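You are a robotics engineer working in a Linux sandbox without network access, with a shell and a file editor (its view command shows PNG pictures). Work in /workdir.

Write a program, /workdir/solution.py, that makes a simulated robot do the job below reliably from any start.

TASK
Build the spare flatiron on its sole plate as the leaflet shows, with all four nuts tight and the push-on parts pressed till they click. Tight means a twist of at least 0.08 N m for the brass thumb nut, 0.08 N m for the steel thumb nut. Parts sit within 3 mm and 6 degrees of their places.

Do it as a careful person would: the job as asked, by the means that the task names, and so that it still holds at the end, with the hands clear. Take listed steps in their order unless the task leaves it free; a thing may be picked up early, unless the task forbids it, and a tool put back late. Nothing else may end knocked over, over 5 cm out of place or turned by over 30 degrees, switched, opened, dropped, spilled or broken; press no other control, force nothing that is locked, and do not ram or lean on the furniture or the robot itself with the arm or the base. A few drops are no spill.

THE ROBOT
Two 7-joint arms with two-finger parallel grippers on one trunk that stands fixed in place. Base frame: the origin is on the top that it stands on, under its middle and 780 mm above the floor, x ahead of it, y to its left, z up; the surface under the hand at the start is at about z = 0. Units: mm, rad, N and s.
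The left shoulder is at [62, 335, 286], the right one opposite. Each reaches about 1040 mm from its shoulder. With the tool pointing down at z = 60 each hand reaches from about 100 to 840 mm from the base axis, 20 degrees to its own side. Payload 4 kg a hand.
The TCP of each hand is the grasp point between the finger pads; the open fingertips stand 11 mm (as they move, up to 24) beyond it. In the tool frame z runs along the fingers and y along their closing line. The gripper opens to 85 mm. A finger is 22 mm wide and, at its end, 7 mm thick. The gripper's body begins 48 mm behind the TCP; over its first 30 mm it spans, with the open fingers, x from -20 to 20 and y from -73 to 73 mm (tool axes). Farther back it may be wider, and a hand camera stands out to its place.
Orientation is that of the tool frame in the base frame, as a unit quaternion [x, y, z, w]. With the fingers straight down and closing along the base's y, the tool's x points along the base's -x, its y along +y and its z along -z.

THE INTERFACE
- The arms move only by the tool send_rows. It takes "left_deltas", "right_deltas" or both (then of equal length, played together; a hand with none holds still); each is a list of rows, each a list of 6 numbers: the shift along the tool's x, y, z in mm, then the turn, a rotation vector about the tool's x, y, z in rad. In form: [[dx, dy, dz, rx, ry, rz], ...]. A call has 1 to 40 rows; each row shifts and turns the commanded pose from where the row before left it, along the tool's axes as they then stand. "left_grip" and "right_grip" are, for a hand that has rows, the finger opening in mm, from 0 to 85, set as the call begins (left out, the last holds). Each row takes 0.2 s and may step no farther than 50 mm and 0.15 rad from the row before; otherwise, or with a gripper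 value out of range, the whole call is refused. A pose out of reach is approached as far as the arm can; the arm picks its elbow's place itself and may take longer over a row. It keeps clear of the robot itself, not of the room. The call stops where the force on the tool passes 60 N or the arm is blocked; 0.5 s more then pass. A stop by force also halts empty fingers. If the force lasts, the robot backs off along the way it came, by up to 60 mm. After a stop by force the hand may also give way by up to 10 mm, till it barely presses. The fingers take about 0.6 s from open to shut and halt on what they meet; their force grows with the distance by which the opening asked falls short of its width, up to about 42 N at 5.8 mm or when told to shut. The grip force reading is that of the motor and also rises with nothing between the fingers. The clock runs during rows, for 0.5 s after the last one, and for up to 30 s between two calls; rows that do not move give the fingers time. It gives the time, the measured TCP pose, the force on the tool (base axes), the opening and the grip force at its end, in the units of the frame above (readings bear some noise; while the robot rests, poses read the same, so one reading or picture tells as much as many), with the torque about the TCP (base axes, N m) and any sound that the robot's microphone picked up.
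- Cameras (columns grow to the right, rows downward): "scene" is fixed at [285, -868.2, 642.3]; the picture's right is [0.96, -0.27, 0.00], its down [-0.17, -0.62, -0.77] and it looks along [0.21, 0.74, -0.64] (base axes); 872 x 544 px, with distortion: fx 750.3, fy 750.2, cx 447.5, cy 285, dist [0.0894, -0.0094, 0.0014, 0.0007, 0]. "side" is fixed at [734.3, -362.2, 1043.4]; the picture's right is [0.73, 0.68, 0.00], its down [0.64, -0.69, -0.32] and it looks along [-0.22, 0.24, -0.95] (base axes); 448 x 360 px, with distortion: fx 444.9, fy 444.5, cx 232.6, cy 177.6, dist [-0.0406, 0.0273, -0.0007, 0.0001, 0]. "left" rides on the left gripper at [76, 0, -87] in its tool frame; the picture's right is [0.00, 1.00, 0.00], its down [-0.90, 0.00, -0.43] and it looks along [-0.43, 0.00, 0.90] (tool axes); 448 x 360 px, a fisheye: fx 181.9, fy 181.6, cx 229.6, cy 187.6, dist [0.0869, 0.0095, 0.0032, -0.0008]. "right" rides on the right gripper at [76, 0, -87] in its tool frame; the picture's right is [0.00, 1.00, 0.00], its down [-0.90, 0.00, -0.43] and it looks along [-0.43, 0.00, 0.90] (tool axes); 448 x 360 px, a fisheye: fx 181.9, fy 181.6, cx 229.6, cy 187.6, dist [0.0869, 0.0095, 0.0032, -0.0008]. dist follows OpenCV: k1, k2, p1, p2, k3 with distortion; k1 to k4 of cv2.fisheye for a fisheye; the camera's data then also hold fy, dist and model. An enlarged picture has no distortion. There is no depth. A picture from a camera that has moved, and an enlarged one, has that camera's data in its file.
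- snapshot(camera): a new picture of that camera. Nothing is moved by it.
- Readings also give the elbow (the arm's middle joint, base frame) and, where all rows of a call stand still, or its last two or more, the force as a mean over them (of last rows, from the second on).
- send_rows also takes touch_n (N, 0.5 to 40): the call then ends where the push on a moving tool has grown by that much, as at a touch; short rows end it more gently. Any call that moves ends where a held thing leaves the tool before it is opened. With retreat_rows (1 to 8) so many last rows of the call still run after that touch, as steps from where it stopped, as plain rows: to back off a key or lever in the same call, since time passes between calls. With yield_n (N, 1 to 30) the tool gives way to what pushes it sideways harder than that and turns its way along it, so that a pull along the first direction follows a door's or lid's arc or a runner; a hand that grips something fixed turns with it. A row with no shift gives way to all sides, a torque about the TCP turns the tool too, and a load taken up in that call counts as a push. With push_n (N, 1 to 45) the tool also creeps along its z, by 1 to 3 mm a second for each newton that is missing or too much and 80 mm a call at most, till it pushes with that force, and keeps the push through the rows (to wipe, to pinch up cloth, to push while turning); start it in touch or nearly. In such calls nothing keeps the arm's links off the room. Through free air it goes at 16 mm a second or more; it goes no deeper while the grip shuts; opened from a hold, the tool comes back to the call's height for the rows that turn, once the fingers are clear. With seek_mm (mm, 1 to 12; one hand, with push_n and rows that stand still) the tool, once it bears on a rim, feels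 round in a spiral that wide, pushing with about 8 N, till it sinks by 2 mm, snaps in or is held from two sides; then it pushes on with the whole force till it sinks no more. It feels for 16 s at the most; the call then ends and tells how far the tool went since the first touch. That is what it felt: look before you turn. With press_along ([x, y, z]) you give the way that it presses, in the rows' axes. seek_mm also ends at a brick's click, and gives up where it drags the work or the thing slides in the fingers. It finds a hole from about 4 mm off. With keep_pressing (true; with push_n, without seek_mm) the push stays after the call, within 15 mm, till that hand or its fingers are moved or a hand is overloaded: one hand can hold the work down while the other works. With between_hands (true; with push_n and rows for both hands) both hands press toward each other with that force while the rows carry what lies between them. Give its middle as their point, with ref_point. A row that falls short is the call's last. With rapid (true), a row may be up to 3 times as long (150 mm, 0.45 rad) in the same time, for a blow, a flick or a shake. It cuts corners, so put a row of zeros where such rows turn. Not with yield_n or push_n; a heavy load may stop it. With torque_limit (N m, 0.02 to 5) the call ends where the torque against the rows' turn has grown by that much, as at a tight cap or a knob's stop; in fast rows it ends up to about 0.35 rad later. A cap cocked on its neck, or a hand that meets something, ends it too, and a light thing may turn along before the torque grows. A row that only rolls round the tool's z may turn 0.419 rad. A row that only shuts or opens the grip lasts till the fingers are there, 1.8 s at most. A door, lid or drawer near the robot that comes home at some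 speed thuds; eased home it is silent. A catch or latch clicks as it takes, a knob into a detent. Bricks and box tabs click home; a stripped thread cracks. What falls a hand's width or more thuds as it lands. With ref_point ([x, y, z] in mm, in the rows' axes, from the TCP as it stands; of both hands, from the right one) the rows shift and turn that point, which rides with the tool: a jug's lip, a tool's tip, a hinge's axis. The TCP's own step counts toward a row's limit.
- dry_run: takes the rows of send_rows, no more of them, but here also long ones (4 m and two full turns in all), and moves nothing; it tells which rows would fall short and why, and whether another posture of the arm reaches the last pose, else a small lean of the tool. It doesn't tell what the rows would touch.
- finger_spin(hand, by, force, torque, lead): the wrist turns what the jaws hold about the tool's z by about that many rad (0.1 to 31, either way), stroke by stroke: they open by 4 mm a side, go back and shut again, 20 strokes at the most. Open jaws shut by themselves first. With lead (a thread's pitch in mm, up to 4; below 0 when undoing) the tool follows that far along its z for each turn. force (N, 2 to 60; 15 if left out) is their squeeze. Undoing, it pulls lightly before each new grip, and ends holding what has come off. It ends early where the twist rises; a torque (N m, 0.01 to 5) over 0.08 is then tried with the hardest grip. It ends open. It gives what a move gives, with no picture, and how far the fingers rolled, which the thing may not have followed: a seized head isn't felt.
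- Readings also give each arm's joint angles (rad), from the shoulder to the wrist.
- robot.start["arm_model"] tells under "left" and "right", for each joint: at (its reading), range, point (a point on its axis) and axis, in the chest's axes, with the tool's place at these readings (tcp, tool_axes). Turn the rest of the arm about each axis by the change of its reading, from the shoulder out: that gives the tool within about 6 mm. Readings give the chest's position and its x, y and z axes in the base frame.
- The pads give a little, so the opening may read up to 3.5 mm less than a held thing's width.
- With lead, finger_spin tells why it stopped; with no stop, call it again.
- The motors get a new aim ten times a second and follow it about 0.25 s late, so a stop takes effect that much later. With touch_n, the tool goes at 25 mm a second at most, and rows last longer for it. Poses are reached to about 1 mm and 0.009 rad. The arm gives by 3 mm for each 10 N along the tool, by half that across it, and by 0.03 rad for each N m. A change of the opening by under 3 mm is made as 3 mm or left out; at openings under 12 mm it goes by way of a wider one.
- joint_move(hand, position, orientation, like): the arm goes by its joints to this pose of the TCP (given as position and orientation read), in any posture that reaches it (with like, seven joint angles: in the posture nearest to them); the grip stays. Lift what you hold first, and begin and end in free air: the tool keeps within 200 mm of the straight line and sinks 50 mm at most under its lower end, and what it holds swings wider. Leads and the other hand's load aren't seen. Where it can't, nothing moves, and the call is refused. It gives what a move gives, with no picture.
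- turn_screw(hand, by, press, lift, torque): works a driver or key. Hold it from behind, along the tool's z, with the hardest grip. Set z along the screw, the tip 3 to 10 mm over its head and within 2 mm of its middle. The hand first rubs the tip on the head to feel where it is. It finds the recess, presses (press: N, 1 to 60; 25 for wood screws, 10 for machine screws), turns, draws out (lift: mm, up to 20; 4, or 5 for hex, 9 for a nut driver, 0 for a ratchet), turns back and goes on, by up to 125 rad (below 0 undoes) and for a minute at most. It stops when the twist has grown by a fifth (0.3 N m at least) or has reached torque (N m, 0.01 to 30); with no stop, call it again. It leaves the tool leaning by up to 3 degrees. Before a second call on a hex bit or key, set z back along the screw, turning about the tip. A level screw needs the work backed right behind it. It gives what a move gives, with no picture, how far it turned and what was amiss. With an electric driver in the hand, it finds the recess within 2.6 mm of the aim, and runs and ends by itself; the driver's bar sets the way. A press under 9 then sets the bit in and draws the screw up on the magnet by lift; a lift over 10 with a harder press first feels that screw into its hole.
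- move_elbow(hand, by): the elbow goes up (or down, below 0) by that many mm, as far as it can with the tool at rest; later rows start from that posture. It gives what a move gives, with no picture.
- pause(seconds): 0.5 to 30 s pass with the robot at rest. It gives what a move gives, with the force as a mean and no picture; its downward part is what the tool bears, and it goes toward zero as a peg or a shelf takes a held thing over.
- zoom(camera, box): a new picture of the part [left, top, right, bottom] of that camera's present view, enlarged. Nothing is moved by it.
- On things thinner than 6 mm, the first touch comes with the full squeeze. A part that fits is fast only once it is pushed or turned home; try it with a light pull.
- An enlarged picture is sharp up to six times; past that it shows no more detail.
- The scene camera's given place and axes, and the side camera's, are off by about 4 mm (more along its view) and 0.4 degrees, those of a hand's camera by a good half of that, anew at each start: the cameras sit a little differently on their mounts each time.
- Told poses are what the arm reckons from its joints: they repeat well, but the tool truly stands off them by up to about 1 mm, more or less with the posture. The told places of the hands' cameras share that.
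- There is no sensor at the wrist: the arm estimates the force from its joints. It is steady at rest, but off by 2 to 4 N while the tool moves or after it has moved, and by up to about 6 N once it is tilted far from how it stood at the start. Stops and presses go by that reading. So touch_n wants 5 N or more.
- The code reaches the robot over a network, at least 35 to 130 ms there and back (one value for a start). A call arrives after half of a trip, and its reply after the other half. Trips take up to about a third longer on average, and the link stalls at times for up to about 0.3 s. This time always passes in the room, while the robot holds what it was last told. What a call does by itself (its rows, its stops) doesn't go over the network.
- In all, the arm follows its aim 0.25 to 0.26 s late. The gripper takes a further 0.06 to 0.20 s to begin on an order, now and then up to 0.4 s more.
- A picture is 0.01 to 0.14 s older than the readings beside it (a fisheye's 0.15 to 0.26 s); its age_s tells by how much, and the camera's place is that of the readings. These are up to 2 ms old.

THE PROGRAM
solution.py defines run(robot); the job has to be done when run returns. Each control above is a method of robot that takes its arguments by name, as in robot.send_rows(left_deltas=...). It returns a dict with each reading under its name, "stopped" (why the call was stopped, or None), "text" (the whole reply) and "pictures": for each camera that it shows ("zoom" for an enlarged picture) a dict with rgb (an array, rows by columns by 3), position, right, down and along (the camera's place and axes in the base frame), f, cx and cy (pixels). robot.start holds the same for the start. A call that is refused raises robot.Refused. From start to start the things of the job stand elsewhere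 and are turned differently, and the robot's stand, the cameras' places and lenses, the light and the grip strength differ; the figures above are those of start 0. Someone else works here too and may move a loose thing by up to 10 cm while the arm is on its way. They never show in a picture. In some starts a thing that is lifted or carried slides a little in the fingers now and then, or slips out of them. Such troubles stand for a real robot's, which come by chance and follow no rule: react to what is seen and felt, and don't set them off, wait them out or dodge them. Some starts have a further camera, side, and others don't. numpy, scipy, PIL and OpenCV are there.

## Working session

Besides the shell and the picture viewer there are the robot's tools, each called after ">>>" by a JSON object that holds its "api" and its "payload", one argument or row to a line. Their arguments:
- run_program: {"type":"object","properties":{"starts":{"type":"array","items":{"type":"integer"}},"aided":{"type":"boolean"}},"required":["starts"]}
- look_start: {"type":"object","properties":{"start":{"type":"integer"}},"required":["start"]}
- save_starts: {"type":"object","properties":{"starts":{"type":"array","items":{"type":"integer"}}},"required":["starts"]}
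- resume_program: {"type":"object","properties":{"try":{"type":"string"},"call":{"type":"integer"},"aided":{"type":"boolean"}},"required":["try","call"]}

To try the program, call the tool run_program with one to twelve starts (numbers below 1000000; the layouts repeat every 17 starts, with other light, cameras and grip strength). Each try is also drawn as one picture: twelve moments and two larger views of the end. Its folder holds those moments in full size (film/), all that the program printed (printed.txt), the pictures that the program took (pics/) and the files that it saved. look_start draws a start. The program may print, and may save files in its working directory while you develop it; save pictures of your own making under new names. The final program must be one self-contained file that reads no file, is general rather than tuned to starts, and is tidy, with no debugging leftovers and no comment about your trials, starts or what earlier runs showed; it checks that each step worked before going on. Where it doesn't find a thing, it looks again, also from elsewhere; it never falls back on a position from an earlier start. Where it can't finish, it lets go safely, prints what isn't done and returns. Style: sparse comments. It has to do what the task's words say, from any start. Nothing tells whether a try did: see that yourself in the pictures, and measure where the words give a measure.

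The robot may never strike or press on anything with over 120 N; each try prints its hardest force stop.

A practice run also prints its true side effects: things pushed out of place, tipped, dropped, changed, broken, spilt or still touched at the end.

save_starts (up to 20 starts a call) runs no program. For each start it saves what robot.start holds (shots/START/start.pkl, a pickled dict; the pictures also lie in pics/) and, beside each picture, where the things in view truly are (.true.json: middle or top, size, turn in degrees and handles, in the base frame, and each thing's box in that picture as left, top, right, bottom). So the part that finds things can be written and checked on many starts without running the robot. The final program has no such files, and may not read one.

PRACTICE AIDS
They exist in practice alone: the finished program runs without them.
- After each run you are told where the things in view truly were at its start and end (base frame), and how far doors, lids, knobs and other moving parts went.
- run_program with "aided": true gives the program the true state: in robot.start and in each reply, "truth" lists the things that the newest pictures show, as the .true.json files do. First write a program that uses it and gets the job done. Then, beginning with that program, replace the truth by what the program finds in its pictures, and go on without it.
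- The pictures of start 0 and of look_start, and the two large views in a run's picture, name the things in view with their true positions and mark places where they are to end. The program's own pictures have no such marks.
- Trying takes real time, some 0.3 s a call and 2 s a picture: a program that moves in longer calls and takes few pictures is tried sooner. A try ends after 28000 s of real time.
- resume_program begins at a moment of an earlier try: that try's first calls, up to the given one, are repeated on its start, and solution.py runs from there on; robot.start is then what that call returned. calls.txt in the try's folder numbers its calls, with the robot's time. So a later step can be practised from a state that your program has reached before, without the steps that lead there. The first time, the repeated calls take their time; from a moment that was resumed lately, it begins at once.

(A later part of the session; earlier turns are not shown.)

```bash
cd /workdir; wc -l src/*.py
```

```text
RUN 022 causes: (1) straight move between two vantage poses hit the rear long stud (sole is loose on the board, board loose on table); (2) plan_strokes clearance==level margin bug; (3) find() chose the other nut while one sat on the stud; (4) fuse lifted after pressing took the block along; (5) outer knuckle model too slim (handle); (6) programs share my 4 GB: surveys OOM-killed with 12 in parallel; (7) s9 spindle along board edge needs end-to-end hold. Cap dev runs (abort early): batch took 7 h.
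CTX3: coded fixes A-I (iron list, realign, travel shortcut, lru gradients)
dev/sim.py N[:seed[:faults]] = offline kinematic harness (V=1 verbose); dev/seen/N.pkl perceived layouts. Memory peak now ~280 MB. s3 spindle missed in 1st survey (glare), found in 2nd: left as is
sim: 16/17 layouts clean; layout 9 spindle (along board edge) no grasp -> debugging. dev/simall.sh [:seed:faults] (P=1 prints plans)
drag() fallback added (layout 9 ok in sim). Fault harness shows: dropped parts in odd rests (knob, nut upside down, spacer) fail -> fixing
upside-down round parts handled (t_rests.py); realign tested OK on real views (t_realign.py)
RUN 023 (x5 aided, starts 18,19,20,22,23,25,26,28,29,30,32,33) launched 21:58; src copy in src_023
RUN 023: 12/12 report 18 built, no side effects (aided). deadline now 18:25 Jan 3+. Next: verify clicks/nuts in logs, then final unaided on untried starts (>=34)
   226 src/a_geom.py
   218 src/b_parts.py
   181 src/c_view.py
   270 src/d_arm.py
   253 src/e_plan.py
   388 src/f_find.py
   288 src/g_scout.py
   509 src/h_job.py
    18 src/z_run.py
  2351 total
```

```bash
cd /workdir; cat src/h_job.py
```

```text
class Builder(Scout):
    def __init__(self, rig):
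        super().__init__(rig)
        self.built, self.clicks, self.threaded, self.tried = {}, 0, False, []

    def seat_of(self, step):
        return (self.built[step.host] if step.host else self.sole).pose @ step.seat

    @property
    def clicked(self):
        return self.rig.clicks > self.clicks

    def observe(self, arm, kind, T):
        if kind.large:
            spots = [((x, 0, kind.size[2] * (0.5 if kind is HANDLE else 1)), 46 if kind is HANDLE else 40) for x in (48, -52)]
        else:
            spots = [(kind.middle, kind.radius + 9)]
        return [view for point, radius in spots for view in self.look(arm, carry(T, point), radius)]

    def views_from(self, arm, body, hover, opening):
        """Pictures of the body from beside the hover pose and from it."""
        aside = self.vantage(arm, hover, [(-55, 0, -10), (0, 50, -10), (0, -50, -10), (0, 0, -60)], opening)
        self.take_over(arm)
        views = []
        for T in [*aside[:1], hover]:
            self.travel(arm, T, grip=opening, still=3)
            views += self.observe(arm, body.kind, body.pose)
        return views

    # Planning

    def plan_seat(self, step, body):
        kind = body.kind
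        straight = kind.turns or kind.fit == 'screw' or body.tilt < 0.7

        def wanted(hold, way):
            fits = angle(way, -Z) < 0.01 if straight else 0.6 < angle(way, -Z) < 1.6
            return Z if fits and hold is kind.holds[0] else None

        def goals(grasp):
            spins = [0, np.pi][:kind.turns] or HEADINGS
            return np.array([self.seat_of(step) @ pose(turn(Z, a)) @ grasp.spin for a in spins]), 0

        grasps = [g for g in self.world.grasps(body, wanted, 9) if g.tips[:, 2].min() > GAP - 0.05]
        return self.world.choose(grasps, goals, self.active, step.rise + 12)

    def spots(self, body):
        """Free places on the board, well within reach."""
        world = self.world
        hx, hy = BOARD_HALF - 45 - 0.4 * body.kind.radius
        places = carry(world.board.pose, [(x, y, 0) for x in np.arange(-hx, hx, 20) for y in np.arange(-hy, hy, 20)])
        free = np.min([b.shape.distance(carry(inv(b.pose), places + [0, 0, 4])) for b in world.bodies + self.leads if b is not body], 0)
        away = np.linalg.norm(places - self.sole.pose[:3, 3], axis=1)
        chosen = []
        for k in np.argsort(away / 12 - np.minimum(free - body.kind.radius, 45)):
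            if len(chosen) < 4 and all(np.linalg.norm(places[k] - c) > 70 for c in chosen):
                chosen.append(places[k])
        return chosen

    def spare_goals(self, body, R):
        """For a grasp, the free places at which it can put the part down turned to R, and their bonus."""
        kind, world = body.kind, self.world
        places = np.array([resting(kind, turn(Z, a) @ R, p) for p in self.spots(body) for a in HEADINGS[::2]])
        free = world.clearance(places, kind.balls, bodies=[b for b in world.bodies if b is not body], cap=20)
        bonus = np.where(free > 12, -0.2 * (np.arange(len(places)) // 12), -99)
        if abs(R[2, 2]) < 0.5:
            ways = unit(-places[:, :3, 2] - Z)
            lines = unit(np.cross(ways, Z))
            hands = np.array([pose(np.c_[np.cross(y, z), y, z], T[:3, 3]) for y, z, T in zip(lines, ways, places)])
            bonus += 5 * np.max([world.postures(arm, hands @ pose(turn(Z, a)))[1]
                                 for arm in self.rig.arms for a in (0, np.pi)], 0) - 5

        def goals(grasp):
            here = places @ pose(swing(leaning(kind, R, (grasp.spin @ grasp.inner)[:3, 2]), R[2])) @ grasp.spin
            lowest = carry(here[0], kind.shape.corners)[:, 2].min()
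            drop = max(0, lowest + GAP - carry(here[0], grasp.tips)[:, 2].min())
            return np.array([lifted(T, world.floors[1] - lowest + drop) for T in here]), bonus - 0.3 * drop - 99 * (drop > 4)

        return goals

    def plan_move(self, body, R):
        """A grasp and a free place to put the part down, turned to R."""
        def wanted(hold, way):
            spin = turn(Z, heading(way) * (body.kind.turns == 0))
            up = spin @ leaning(body.kind, R, way @ spin)
            if body.kind.turns == 0:
                fits = abs(angle(way, -Z) - angle(up, Z)) < 1.0 and (hold.line is None or abs(R[2, 2]) < 0.5)
            else:
                fits = abs(hold.line @ R[2]) < 0.1 and angle(way, -up) < 1.0
            return up if fits else None

        grasps = self.world.grasps(body, wanted, 0.5 * (R[2, 2] > 0.9))
        return self.world.choose(grasps, self.spare_goals(body, R), self.active, 30)

    def plan(self, step, body):
        """The next grasp, and whether it takes the part to its seat; if not, nearer to upright or to a handier place."""
        grasp = self.plan_seat(step, body)
        if grasp:
            return grasp, True
        now, poor = at_rest(body.kind, body.pose[:3, :3])[2, 2], None
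        for R in sorted(rests(body.kind), key=lambda R: -R[2, 2]):
            grasp = self.plan_move(body, R) if R[2, 2] > now - 0.1 else None
            if grasp and grasp.merit > 2.3 and not (poor and body.handled and R[2, 2] < now + 0.1):
                return grasp, False
            poor = poor or grasp
        return poor, False

    # Picking and putting down

    def hover(self, grasp):
        depth = (carry(inv(grasp.inner), grasp.body.shape.corners)[:, 2]).min()
        return backed(grasp.pose, np.clip(tip(grasp.hold.width) - depth + 14, 30, 65))

    def measure(self, grasp, first):
        """Brings the hand over the part and fits its pose anew; at first, the handle's both ways round."""
        body, screens = grasp.body, self.screens(grasp.body)
        views = self.views_from(grasp.arm, body, self.hover(grasp), grasp.opening)
        guesses = [Body(body.kind, body.pose @ pose(turn(Z, a))) for a in [0, np.pi][:1 + (first and body.kind is HANDLE)]]
        fits = [judged(body.kind, refined(guess, views, screens, self.world.floors, 6), views, screens) for guess in guesses]
        found = max(fits, key=lambda b: b.evidence)
        say('measure', body.kind.name, found.middle - body.middle, np.degrees(rotvec(found.pose[:3, :3] @ body.pose[:3, :3].T)), [round(b.score, 2) for b in fits], np.degrees(found.tilt))  #dev
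        show('pick ' + body.kind.name, views, [(body, found.pose)], screens)  #dev
        if found.score < POSSIBLE:
            raise Trouble('the part is not where it was')
        body.pose = found.pose

    def pick(self, grasp):
        arm, body, hold = grasp.arm, grasp.body, grasp.hold
        self.travel(arm, self.hover(grasp), grip=grasp.opening, still=1)
        self.go(arm, backed(grasp.pose, 25), step=20)
        for force in (8, 12):
            arm.move(grasp.pose, step=5, touch_n=force)
            if apart(arm.pose, grasp.pose)[0] < 2:
                arm.grip(0)
                break
        say('grip', arm.width, arm.reading('finger_force'), arm.reading('contact_force'), (inv(grasp.pose) @ arm.pose)[:3, 3])  #dev
        if not -5.5 < arm.width - hold.width < 3.5:
            arm.grip(grasp.opening)
            arm.move(self.hover(grasp), step=15)
            raise Trouble('the fingers did not close on the part')
        held = inv(arm.pose) @ body.pose
        line = held[:3, :3] @ hold.line if hold.line is not None else unit(Y - held[:3, 2] * held[1, 2])
        R = swing(line * np.sign(line[1]), Y) @ held[:3, :3]
        grasp.inner = inv(pose(R, carry(held, hold.middle) * [1, 0, 1] - R @ hold.middle))
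        self.held = grasp

    def check_hold(self):
        """Fits the part's pose in the hand; tells whether it still sits as it was taken."""
        grasp = self.held
        arm, body, was, pivot = grasp.arm, grasp.body, inv(grasp.inner), grasp.hold.middle
        views = self.observe(arm, body.kind, arm.pose @ was)
        for view in views:
            view.camera, view.screens = arm.mount, [(view.screens[0][0], np.eye(4), 0.6)]
        fits = [fit(body.shape, was, views, reaches + (2, 1.5, 1, 0.7, 0.5, 0.5), spread, pivot=pivot)
                for reaches, spread in (((), [0.6, 0.3, 0.4, 0.006, 0.02, 0.006]), ((7, 5, 4, 3), [2, 0.3, 2, 0.006, 0.15, 0.006]))]
        scores = [support(body.shape, T, views) for T in fits]
        slid = scores[1] > scores[0] + 0.12
        T = fits[int(slid)]
        for F, s in zip(fits, scores): say('  held', carry(F, pivot) - carry(was, pivot), np.degrees(rotvec(F[:3, :3] @ was[:3, :3].T)), s, arm.width)  #dev
        show('held ' + body.kind.name, views, [(body, T)])  #dev
        if max(scores) > 0.3:
            grasp.inner = inv(T)
        distance, twist = apart(T @ shift(*pivot), was @ shift(*pivot))
        return max(scores) > 0.3 and distance < 2 and twist < 0.09

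    def let_go(self):
        grasp, self.held = self.held, None
        grasp.body.pose = grasp.arm.pose @ inv(grasp.inner)
        grasp.arm.move(grip=grasp.opening, still=2)
        self.go(grasp.arm, self.hover(grasp), step=15)

    def put_down(self):
        grasp = self.held
        arm, body = grasp.arm, grasp.body
        self.travel(arm, lifted(grasp.goal, 20) @ grasp.inner, still=3)
        self.check_hold()
        target = lifted(grasp.goal, -4) @ grasp.inner
        self.go(arm, lifted(target, 18), step=10)
        for force in (6, 9):
            arm.move(target, step=3, touch_n=force)
            if arm.pose[2, 3] < target[2, 3] + 7:
                break
        say('put down', (arm.pose @ inv(grasp.inner) - grasp.goal)[:3, 3], arm.reading('contact_force'))  #dev
        self.let_go()
        place = np.r_[body.middle[:2], self.world.floor(body.middle)]
        body.pose = resting(body.kind, at_rest(body.kind, body.pose[:3, :3]), place)
        body.sure, body.handled = False, True

    def set_aside(self):
        """Puts the held part down at a free place, upright if that can be done."""
        grasp, options = self.held, [(-20, self.held.body.pose)]
        for R in rests(grasp.body.kind):
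            merit, goal = self.world.best_goal(grasp.arm, grasp, self.spare_goals(grasp.body, R), 30)
            options.append((merit + 5 * R[2, 2], goal))
        grasp.goal = max(options, key=lambda o: o[0])[1]
        self.put_down()

    def drag(self, body):
        """Draws a part that cannot be grasped toward free room, with the shut fingertips on its top."""
        world, ways = self.world, np.c_[np.cos(HEADINGS), np.sin(HEADINGS), 0 * HEADINGS]
        places, corners = body.middle + 15 * ways, carry(body.pose, body.shape.corners)
        walls = [b for b in world.bodies if b is not body] + [world.board] * int(world.floor(body.middle) < world.floors[1])
        room = np.min([b.shape.distance(carry(inv(b.pose), places)) for b in walls], 0)
        room -= 99 * (carry(inv(world.board.pose), places)[:, 1] < -BOARD_HALF[1] - 18)
        top, options = corners[corners[:, 2] > corners[:, 2].max() - 0.5].mean(0), []
        for k, flip, lean in product(np.argsort(-room)[:7], (0, np.pi), (0, 0.25, -0.25, 0.5, -0.5)):
            R = turn(ways[k], lean) @ downward(HEADINGS[k] + flip)
            edge = R @ [0, -PAD_THICK * np.sign(R[2, 1].round(3)), tip(0)]
            stroke = np.array([pose(R, top - edge + d * ways[k]) for d in (-6, 9, 24)])
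            if world.clearance(stroke, gripper_balls(0, 0), [body]).min() > 1.5:
                eases = [(world.postures(arm, stroke)[1].min(), arm) for arm in self.rig.arms]
                options += [(room[k] + 2 * ease - 2 * abs(lean), arm, stroke) for ease, arm in eases if ease > 0]
        merit, arm, (start, _, end) = max(options, key=lambda o: o[0], default=(-1, None, [None] * 3))
        if merit < 0:
            raise Trouble('there is no way to grasp it')
        self.take_over(arm)
        self.travel(arm, lifted(start, 40), grip=0, still=3)
        self.go(arm, lifted(start, 8), step=10, still=2)
        arm.move(lifted(start, -3), step=1.5, touch_n=5)
        end = lifted(end, arm.pose[2, 3] - start[2, 3] - 0.7)
        say('drag', (arm.pose - start)[:3, 3], (end - start)[:3, 3], arm.reading('contact_force'))  #dev
        arm.move(end, step=2.5, still=2, loaded=True)
        self.go(arm, lifted(end, 30), step=8)
        body.pose, body.sure, body.handled = moved(body.pose, (end - start)[:3, 3] * [0.5, 0.5, 0]), False, True

    def realign(self):
        """Looks whether the iron still stands where it did; if not, all is looked over anew."""
        top = [self.sole, *(b for b in self.built.values() if b.kind in (ELEMENT, PLATE, COVER, DECK))][-1]
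        views, fits = self.stereo(top.middle, 140, 230), []
        for k, T in enumerate((top.pose, slid(top, views))):
            screens = [(b.shape, T @ inv(top.pose) @ b.pose, 0.3) for b in self.iron if b is not top]
            T = fit(top.shape, T, views, (4, 3, 2, 1.5, 1, 1), [3, 3, 0.3, 1e-4, 1e-4, 0.03], screens=screens)
            fits.append((support(top.shape, T, views, screens) - 0.1 * k, T))
        score, T = max(fits, key=lambda f: f[0])
        distance, twist = apart(T, top.pose)
        say('realign', top.kind.name, [round(f[0], 2) for f in fits], distance, twist)  #dev
        show('realign', views, [(top, T)])  #dev
        if score > 0.3 and distance + 100 * twist > 3:
            self.displace(self.iron, T @ inv(top.pose))
        if score < 0.3 or distance + 100 * twist > 6:
            self.survey()

    def recover(self, body):
        """Gets the hand empty and clear, and looks afresh at the iron and round where the part was last."""
        arm = self.active or self.rig.arms[0]
        arm.move(grip=None if self.held else arm.width + 8, still=5)
        if self.held and not self.holding():
            body.pose, self.held = arm.pose @ inv(self.held.inner), None
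            body.pose[2, 3] -= body.middle[2] - self.world.floors[1] - 15
        arm.move(lifted(arm.aim, np.clip(260 - arm.aim[2, 3], 0, 60)), step=10, touch_n=20)
        if self.held:
            self.set_aside()
        self.realign()
        if body and body not in self.iron:
            self.forget([body])
            self.look_round(body.middle, body.kind, [body])

    # Seating

    def sight_pins(self, pins, hover, screens):
        """Two poses near the hover from which the pins show past the fingers and the held part."""
        grasp = self.held
        arm, body, width = grasp.arm, grasp.body, grasp.hold.width
        out = 28 + 0.65 * (body.kind.size[1] if body.kind.large else width)
        offsets = [(x, y, z) for x in (0, -out) for y in (0, out, -out) for z in (0, -20, -45)]
        places = self.vantage(arm, hover, offsets, width)
        if not len(places):
            raise Trouble('there is no room to look at its pins')
        marks = (pins[:, None] + np.vstack([ring(circle(6, 6), z) for z in (5, 0, -3)])).reshape(-1, 3)
        seen = []
        for T in places:
            lens = View(arm.lens, T @ arm.mount, [(finger_screen(round(width)), T, 1.5), (body.shape, T @ inv(grasp.inner), 1.5)])
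            seen.append(np.mean(lens.shows(marks, screens) & (unit(marks - lens.eye) @ lens.camera[:3, 2] > 0.55)))
        rays = (places @ arm.mount)[:, :3, 3] - pins.mean(0)
        merit = 4 * np.array(seen) - np.linalg.norm(rays, axis=1) / 150 - np.linalg.norm((places - hover)[:, :3, 3], axis=1) / 150
        pairs = merit + merit[:, None] + 4 * np.minimum(np.arccos(np.clip(unit(rays) @ unit(rays).T, -1, 1)), 0.55)
        pair = list(np.unravel_index(pairs.argmax(), pairs.shape))
        say('sight', [(inv(hover) @ T)[:3, 3].round() for T in places[pair]], np.array(seen)[pair], np.degrees(angle(*rays[pair])), len(places))  #dev
        return sorted(places[pair], key=lambda T: apart(T, arm.aim)[0])

    def aim_at_pins(self, step, spin):
        """Looks at the pins from two sides and fits the pose of the part that bears them."""
        grasp = self.held
        arm, body = grasp.arm, grasp.body
        host = self.built[step.host] if step.host else self.sole
        hover = lifted(self.seat_of(step) @ spin, step.rise + 12) @ grasp.inner
        pins, screens, views = carry(host.pose, step.pins - [0, 0, 4]), self.screens(host, body), []
        spots = [(pin, 16) for pin in pins]
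        if 0 < np.linalg.norm(pins[0] - pins[-1]) < 40:
            spots = [(pins.mean(0), 26)]
        for T in self.sight_pins(pins, hover, screens):
            self.travel(arm, T, still=3)
            for view in [view for spot in spots for view in self.look(arm, *spot)]:
                view.screens.append((body.shape, view.tool @ inv(grasp.inner), 1.0))
                views.append(view)
        pivot, spread = step.pins.mean(0), [1.5, 1.5, 0.7, 1e-4, 1e-4, 0.01 if len(step.pins) > 1 else 1e-4]
        fits = [fit(host.shape, host.pose, views, wide + (2.5, 2, 1.5, 1, 0.7, 0.5, 0.4), spread, screens=screens, pivot=pivot)
                for wide in ((), (8, 6, 4, 3))]
        score, T = max(((support(host.shape, T, views, screens) - 0.1 * k, T) for k, T in enumerate(fits)), key=lambda f: f[0])
        say('pins', carry(T, pivot) - carry(host.pose, pivot), np.degrees(rotvec(T[:3, :3] @ host.pose[:3, :3].T)), score, len(views))  #dev
        show('pins ' + body.kind.name, views, [(host, T)], screens)  #dev
        if score < 0.3:
            raise Trouble('its pins are not where they were')
        self.displace(self.iron, T @ inv(host.pose))

    def seat(self, step):
        """Lowers the held part over its pins and lets go once it is on them."""
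        grasp = self.held
        arm, kind = grasp.arm, step.kind
        spin = pose((inv(self.seat_of(step)) @ grasp.goal)[:3, :3])
        for last in (False, True):
            self.aim_at_pins(step, spin)
            home = self.seat_of(step) @ spin
            self.travel(arm, lifted(home, step.rise + 8) @ grasp.inner, still=3)
            if not self.check_hold():
                raise Trouble('the part slid in the fingers')
            self.go(arm, lifted(home, step.rise + 3) @ grasp.inner, step=4)
            deep = 2.0 if kind.fit == 'loose' else step.rise + (1 if kind is FUSE else -2.5)
            for force in (6, 10):
                arm.move(lifted(home, -4) @ grasp.inner, step=4, touch_n=force)
                height = (arm.pose @ inv(grasp.inner) - home)[2, 3]
                say('touch', (arm.pose @ inv(grasp.inner) - home)[:3, 3], arm.reading('contact_force'))  #dev
                if height < deep:
                    break
            if not self.clicked and not self.holding():
                raise Trouble('the part left the fingers')
            if kind.fit == 'push' and height < deep and not self.clicked:
                arm.press((8, 16, 24))
            if self.clicked or height < deep or last and height < step.rise - (0.5 if kind.fit == 'push' else 3):
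                self.iron.append(grasp.body)
                return self.let_go()
            self.go(arm, lifted(home, step.rise + 12) @ grasp.inner, step=6)
        raise Trouble('it does not go over its pins')

    def is_on(self, step, body, highest):
        """Whether the part is on its pins, the right way round, and at most so far above its seat."""
        T = inv(self.seat_of(step)) @ body.pose
        yaw = wrap(body.kind.turns * heading(T[:3, 0])) / max(body.kind.turns, 1)
        return np.hypot(*T[:2, 3]) < 4.5 and -3 < T[2, 3] < highest and max(angle(T[:3, 2], Z), abs(yaw)) < 0.1

    def over(self, body, width, lift):
        """The handiest arm and downward pose with the fingertips so far over the part's top, or as near as is free."""
        top = carry(body.pose, (0, 0, 64 if body.kind is HANDLE else body.kind.size[2])) + (tip(width) + lift) * Z
        raises = np.repeat([0, 15, 30, 45, 60] if lift else [0], len(HEADINGS))
        poses = np.array([pose(downward(a), top + h * Z) for a, h in zip(np.resize(HEADINGS, len(raises)), raises)])
        free = self.world.clearance(poses, gripper_balls(width, width), [] if lift else [body], 8) / 2 - raises / 20
        options = []
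        for arm in self.rig.arms:
            merit = 2 * self.world.postures(arm, poses)[1] + free - [0.4 * apart(arm.aim, T)[1] for T in poses]
            options.append((merit.max() + (arm is self.active), arm, poses[merit.argmax()]))
        return max(options, key=lambda o: o[0])[1:]

    def inspect(self, step, body, arm, hover, opening):
        """Fits the pose of a part that should be on its pins; gives its height over its seat."""
        views, screens = self.views_from(arm, body, hover, opening), self.screens(body)
        seat, was = self.seat_of(step), body.pose
        if body.kind.turns != 1:
            spin = heading((inv(seat) @ body.pose)[:3, 0])
            seat = seat @ pose(turn(Z, np.pi * round(spin / np.pi) if body.kind.turns else spin))
        lean = 1e-3 if body.kind.fit == 'screw' else 0.02
        fits = [fit(body.shape, T, views, (3, 2.5, 2, 1.5, 1, 0.7, 0.5, 0.5), [1.5, 1.5, 3, lean, lean, 0.02], screens=screens)
                for T in (seat, lifted(seat, 2.5), lifted(seat, 5), pose(seat[:3, :3], body.pose[:3, 3]))]
        score, body.pose = max(((support(body.shape, T, views, screens), T) for T in fits), key=lambda f: f[0])
        say('inspect', (body.pose - seat)[:3, 3], np.degrees(rotvec(body.pose[:3, :3] @ seat[:3, :3].T)), score)  #dev
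        show('inspect ' + body.kind.name, views, [(body, body.pose)], screens)  #dev
        seen = score > 0.3 and self.is_on(step, body, step.rise)
        if not seen and not self.clicked:
            body.pose = was
            if not self.threaded:
                self.iron.remove(body)
            raise Trouble('it is not on its pins')
        body.pose = pose(seat[:3, :3], (body.pose if seen else seat)[:3, 3])
        return (body.pose - seat)[2, 3]

    def press_home(self, body):
        """Presses on the part's top with the shut fingertips."""
        arm, T = self.over(body, 0, 0)
        self.take_over(arm)
        self.travel(arm, lifted(T, 45), grip=0, still=3)
        self.go(arm, lifted(T, 8), step=10, still=2)
        arm.move(lifted(T, -8), step=3, touch_n=6)
        say('top', (arm.pose - T)[:3, 3])  #dev
        if not self.clicked:
            arm.press((12, 22, 32, 40, 47, 53))
        self.go(arm, lifted(T, 25), step=10)

    def fasten(self, step, body):
        """Checks that a part that is not a nut sits down, pressing it till it clicks where it has to."""
        for presses in range(3):
            height = self.inspect(step, body, *self.over(body, 50, 20), 50)
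            if step.kind.fit == 'loose' or self.clicked or presses == 2:
                break
            self.press_home(body)
        if height > 2.5 and not self.clicked:
            self.iron.remove(body)
            raise Trouble('it stands too high')

    # Tightening

    def plan_strokes(self, body, hub, balls):
        """The arm, the first heading and the length of the longest strokes that meet nothing."""
        yaws = np.arange(63) * 2 * np.pi / 63
        poses = np.array([pose(downward(-a), hub) for a in yaws])
        free = np.min([self.world.clearance(p, balls, [body]) for p in (shift(0, 0, h) @ poses for h in (1, 12))], 0) > 2
        options = []
        for arm in self.rig.arms:
            q, room = (v[:, 0] for v in arm.solve(poses, [0.0])[:2])
            good = np.tile(free & (room > 0.45), 2)
            for k in range(len(yaws)):
                n = min(np.argmin(np.r_[good[k:], False]) - 1, 28)
                merit = n + 12 * (arm is self.rig.arms[0]) - abs(q[(k + n // 2) % len(yaws), 6])
                if n > 5:
                    options.append((merit, arm, -yaws[k], n * yaws[1]))
        if not options:
            raise Trouble('there is no room to turn the nut')
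        return max(options, key=lambda o: o[0])[1:]

    def tighten(self, step, body):
        """Runs the nut down to its seat and on till the fingers slip round it, at last under the hardest grip."""
        width, seat = step.kind.holds[0].width, self.seat_of(step)
        opening, level = width + 8, seat[2, 3] + 2 + tip(width)
        arm, yaw, stroke = self.plan_strokes(body, np.r_[body.pose[:2, 3], level], gripper_balls(opening, width))
        say('strokes', arm.side, np.degrees(yaw), stroke)  #dev
        hover = pose(downward(yaw), np.r_[body.pose[:2, 3], level + step.kind.size[2] + 14])
        height = self.inspect(step, body, arm, hover, opening)
        for _ in range(5):
            start, last = pose(downward(yaw), np.r_[body.pose[:2, 3], level]), self.threaded and height < 1.8
            self.go(arm, start, step=6)
            due = 2 * np.pi * (max(height, 0 if self.threaded else 5) / THREAD + (1.2 if last else 0.4))
            while due > 0:
                turned = arm.roll(start, min(stroke, max(due, 1)), 0.3, width - 3)
                arm.roll(start @ pose(turn(Z, turned)), -turned, 0.3, opening)
                self.mind_elbow(arm)
                due -= max(turned, 0.3)
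                nut_truth(self, arm, body, last)  #dev
            if last:
                arm.roll(start, min(stroke, 0.9), 0.06, 0)
                arm.move(grip=opening, still=4)
                nut_truth(self, arm, body, last)  #dev
            self.go(arm, lifted(arm.aim, hover[2, 3] - level), step=15)
            height = self.inspect(step, body, arm, hover, opening)
            self.threaded = self.threaded or height < 3.5
            say('nut', height, last)  #dev
            if last and height < 1.8:
                return
        raise Hopeless('a nut does not come tight')

    # The job

    def advance(self, step, body):
        """Takes the part one move nearer to its seat."""
        self.forget([b for b in self.loose if b is not body and self.sole.shape.distance(
            carry(inv(self.sole.pose), [b.middle]) * [1, 1, 0])[0] < 1])
        if self.is_on(step, body, 2.5 if step.kind.fit == 'loose' else step.rise - 1):
            return self.iron.append(body)
        for again in (False, True):
            grasp, direct = self.plan(step, body)
            if grasp is None:
                return self.drag(body)
            self.tried = [(grasp.arm, grasp.pose, 3)]
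            distance, twist = apart(grasp.arm.aim, self.hover(grasp))
            if not again or distance > 25 or twist > 0.4:
                self.measure(grasp, not again)
        say('plan', direct, grasp.arm.side, 'w', grasp.hold.width, 'tool', grasp.pose[:3, 2], 'tips', grasp.tips[:, 2].min(), 'merit', grasp.merit, 'lean', np.degrees(angle(grasp.goal[:3, 2], Z)), 'goal', (grasp.goal @ grasp.inner)[:3, [0, 2]].T.ravel())  #dev
        self.pick(grasp)
        if direct:
            self.seat(step)
        else:
            self.put_down()

    def build(self, name):
        step, body, trouble, near = LEAFLET[name], None, None, self.sole.middle
        self.clicks, self.threaded, self.misses, self.world.shunned = self.rig.clicks, False, [], []
        for _ in range(14):
            try:
                if trouble:
                    self.recover(body)
                    trouble = None
                if body not in self.iron:
                    near, body = body.middle if body else near, None
                    body = self.find(step.kind, self.seat_of(step)[:3, 3], near)
                    self.advance(step, body)
                if body in self.iron:
                    (self.tighten if step.kind.fit == 'screw' else self.fasten)(step, body)
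                    body.pose[2, 3] = self.seat_of(step)[2, 3]
                    self.built[name] = body
                    return
            except (Trouble, self.rig.robot.Refused) as error:
                trouble, self.world.shunned, self.tried = str(error), self.world.shunned + self.tried, []
                self.misses += [body.middle] if body else []
                say('TROUBLE', name, trouble[:150])  #dev
        raise Hopeless(trouble or 'it cannot be brought upright')

    def withdraw(self):
        """Puts down whatever is held and takes both hands clear."""
        if self.holding():
            try:
                self.set_aside()
            except Trouble:
                self.active.move(lifted(self.active.aim, -200), step=5, touch_n=8)
                self.active.grip(self.active.width + 15)
        self.held = None
        for arm in sorted(self.rig.arms, key=lambda arm: arm is not self.active):
            try:
                self.park(arm)
            except Trouble:
                arm.move(lifted(arm.aim, 100), step=10, touch_n=20)
```

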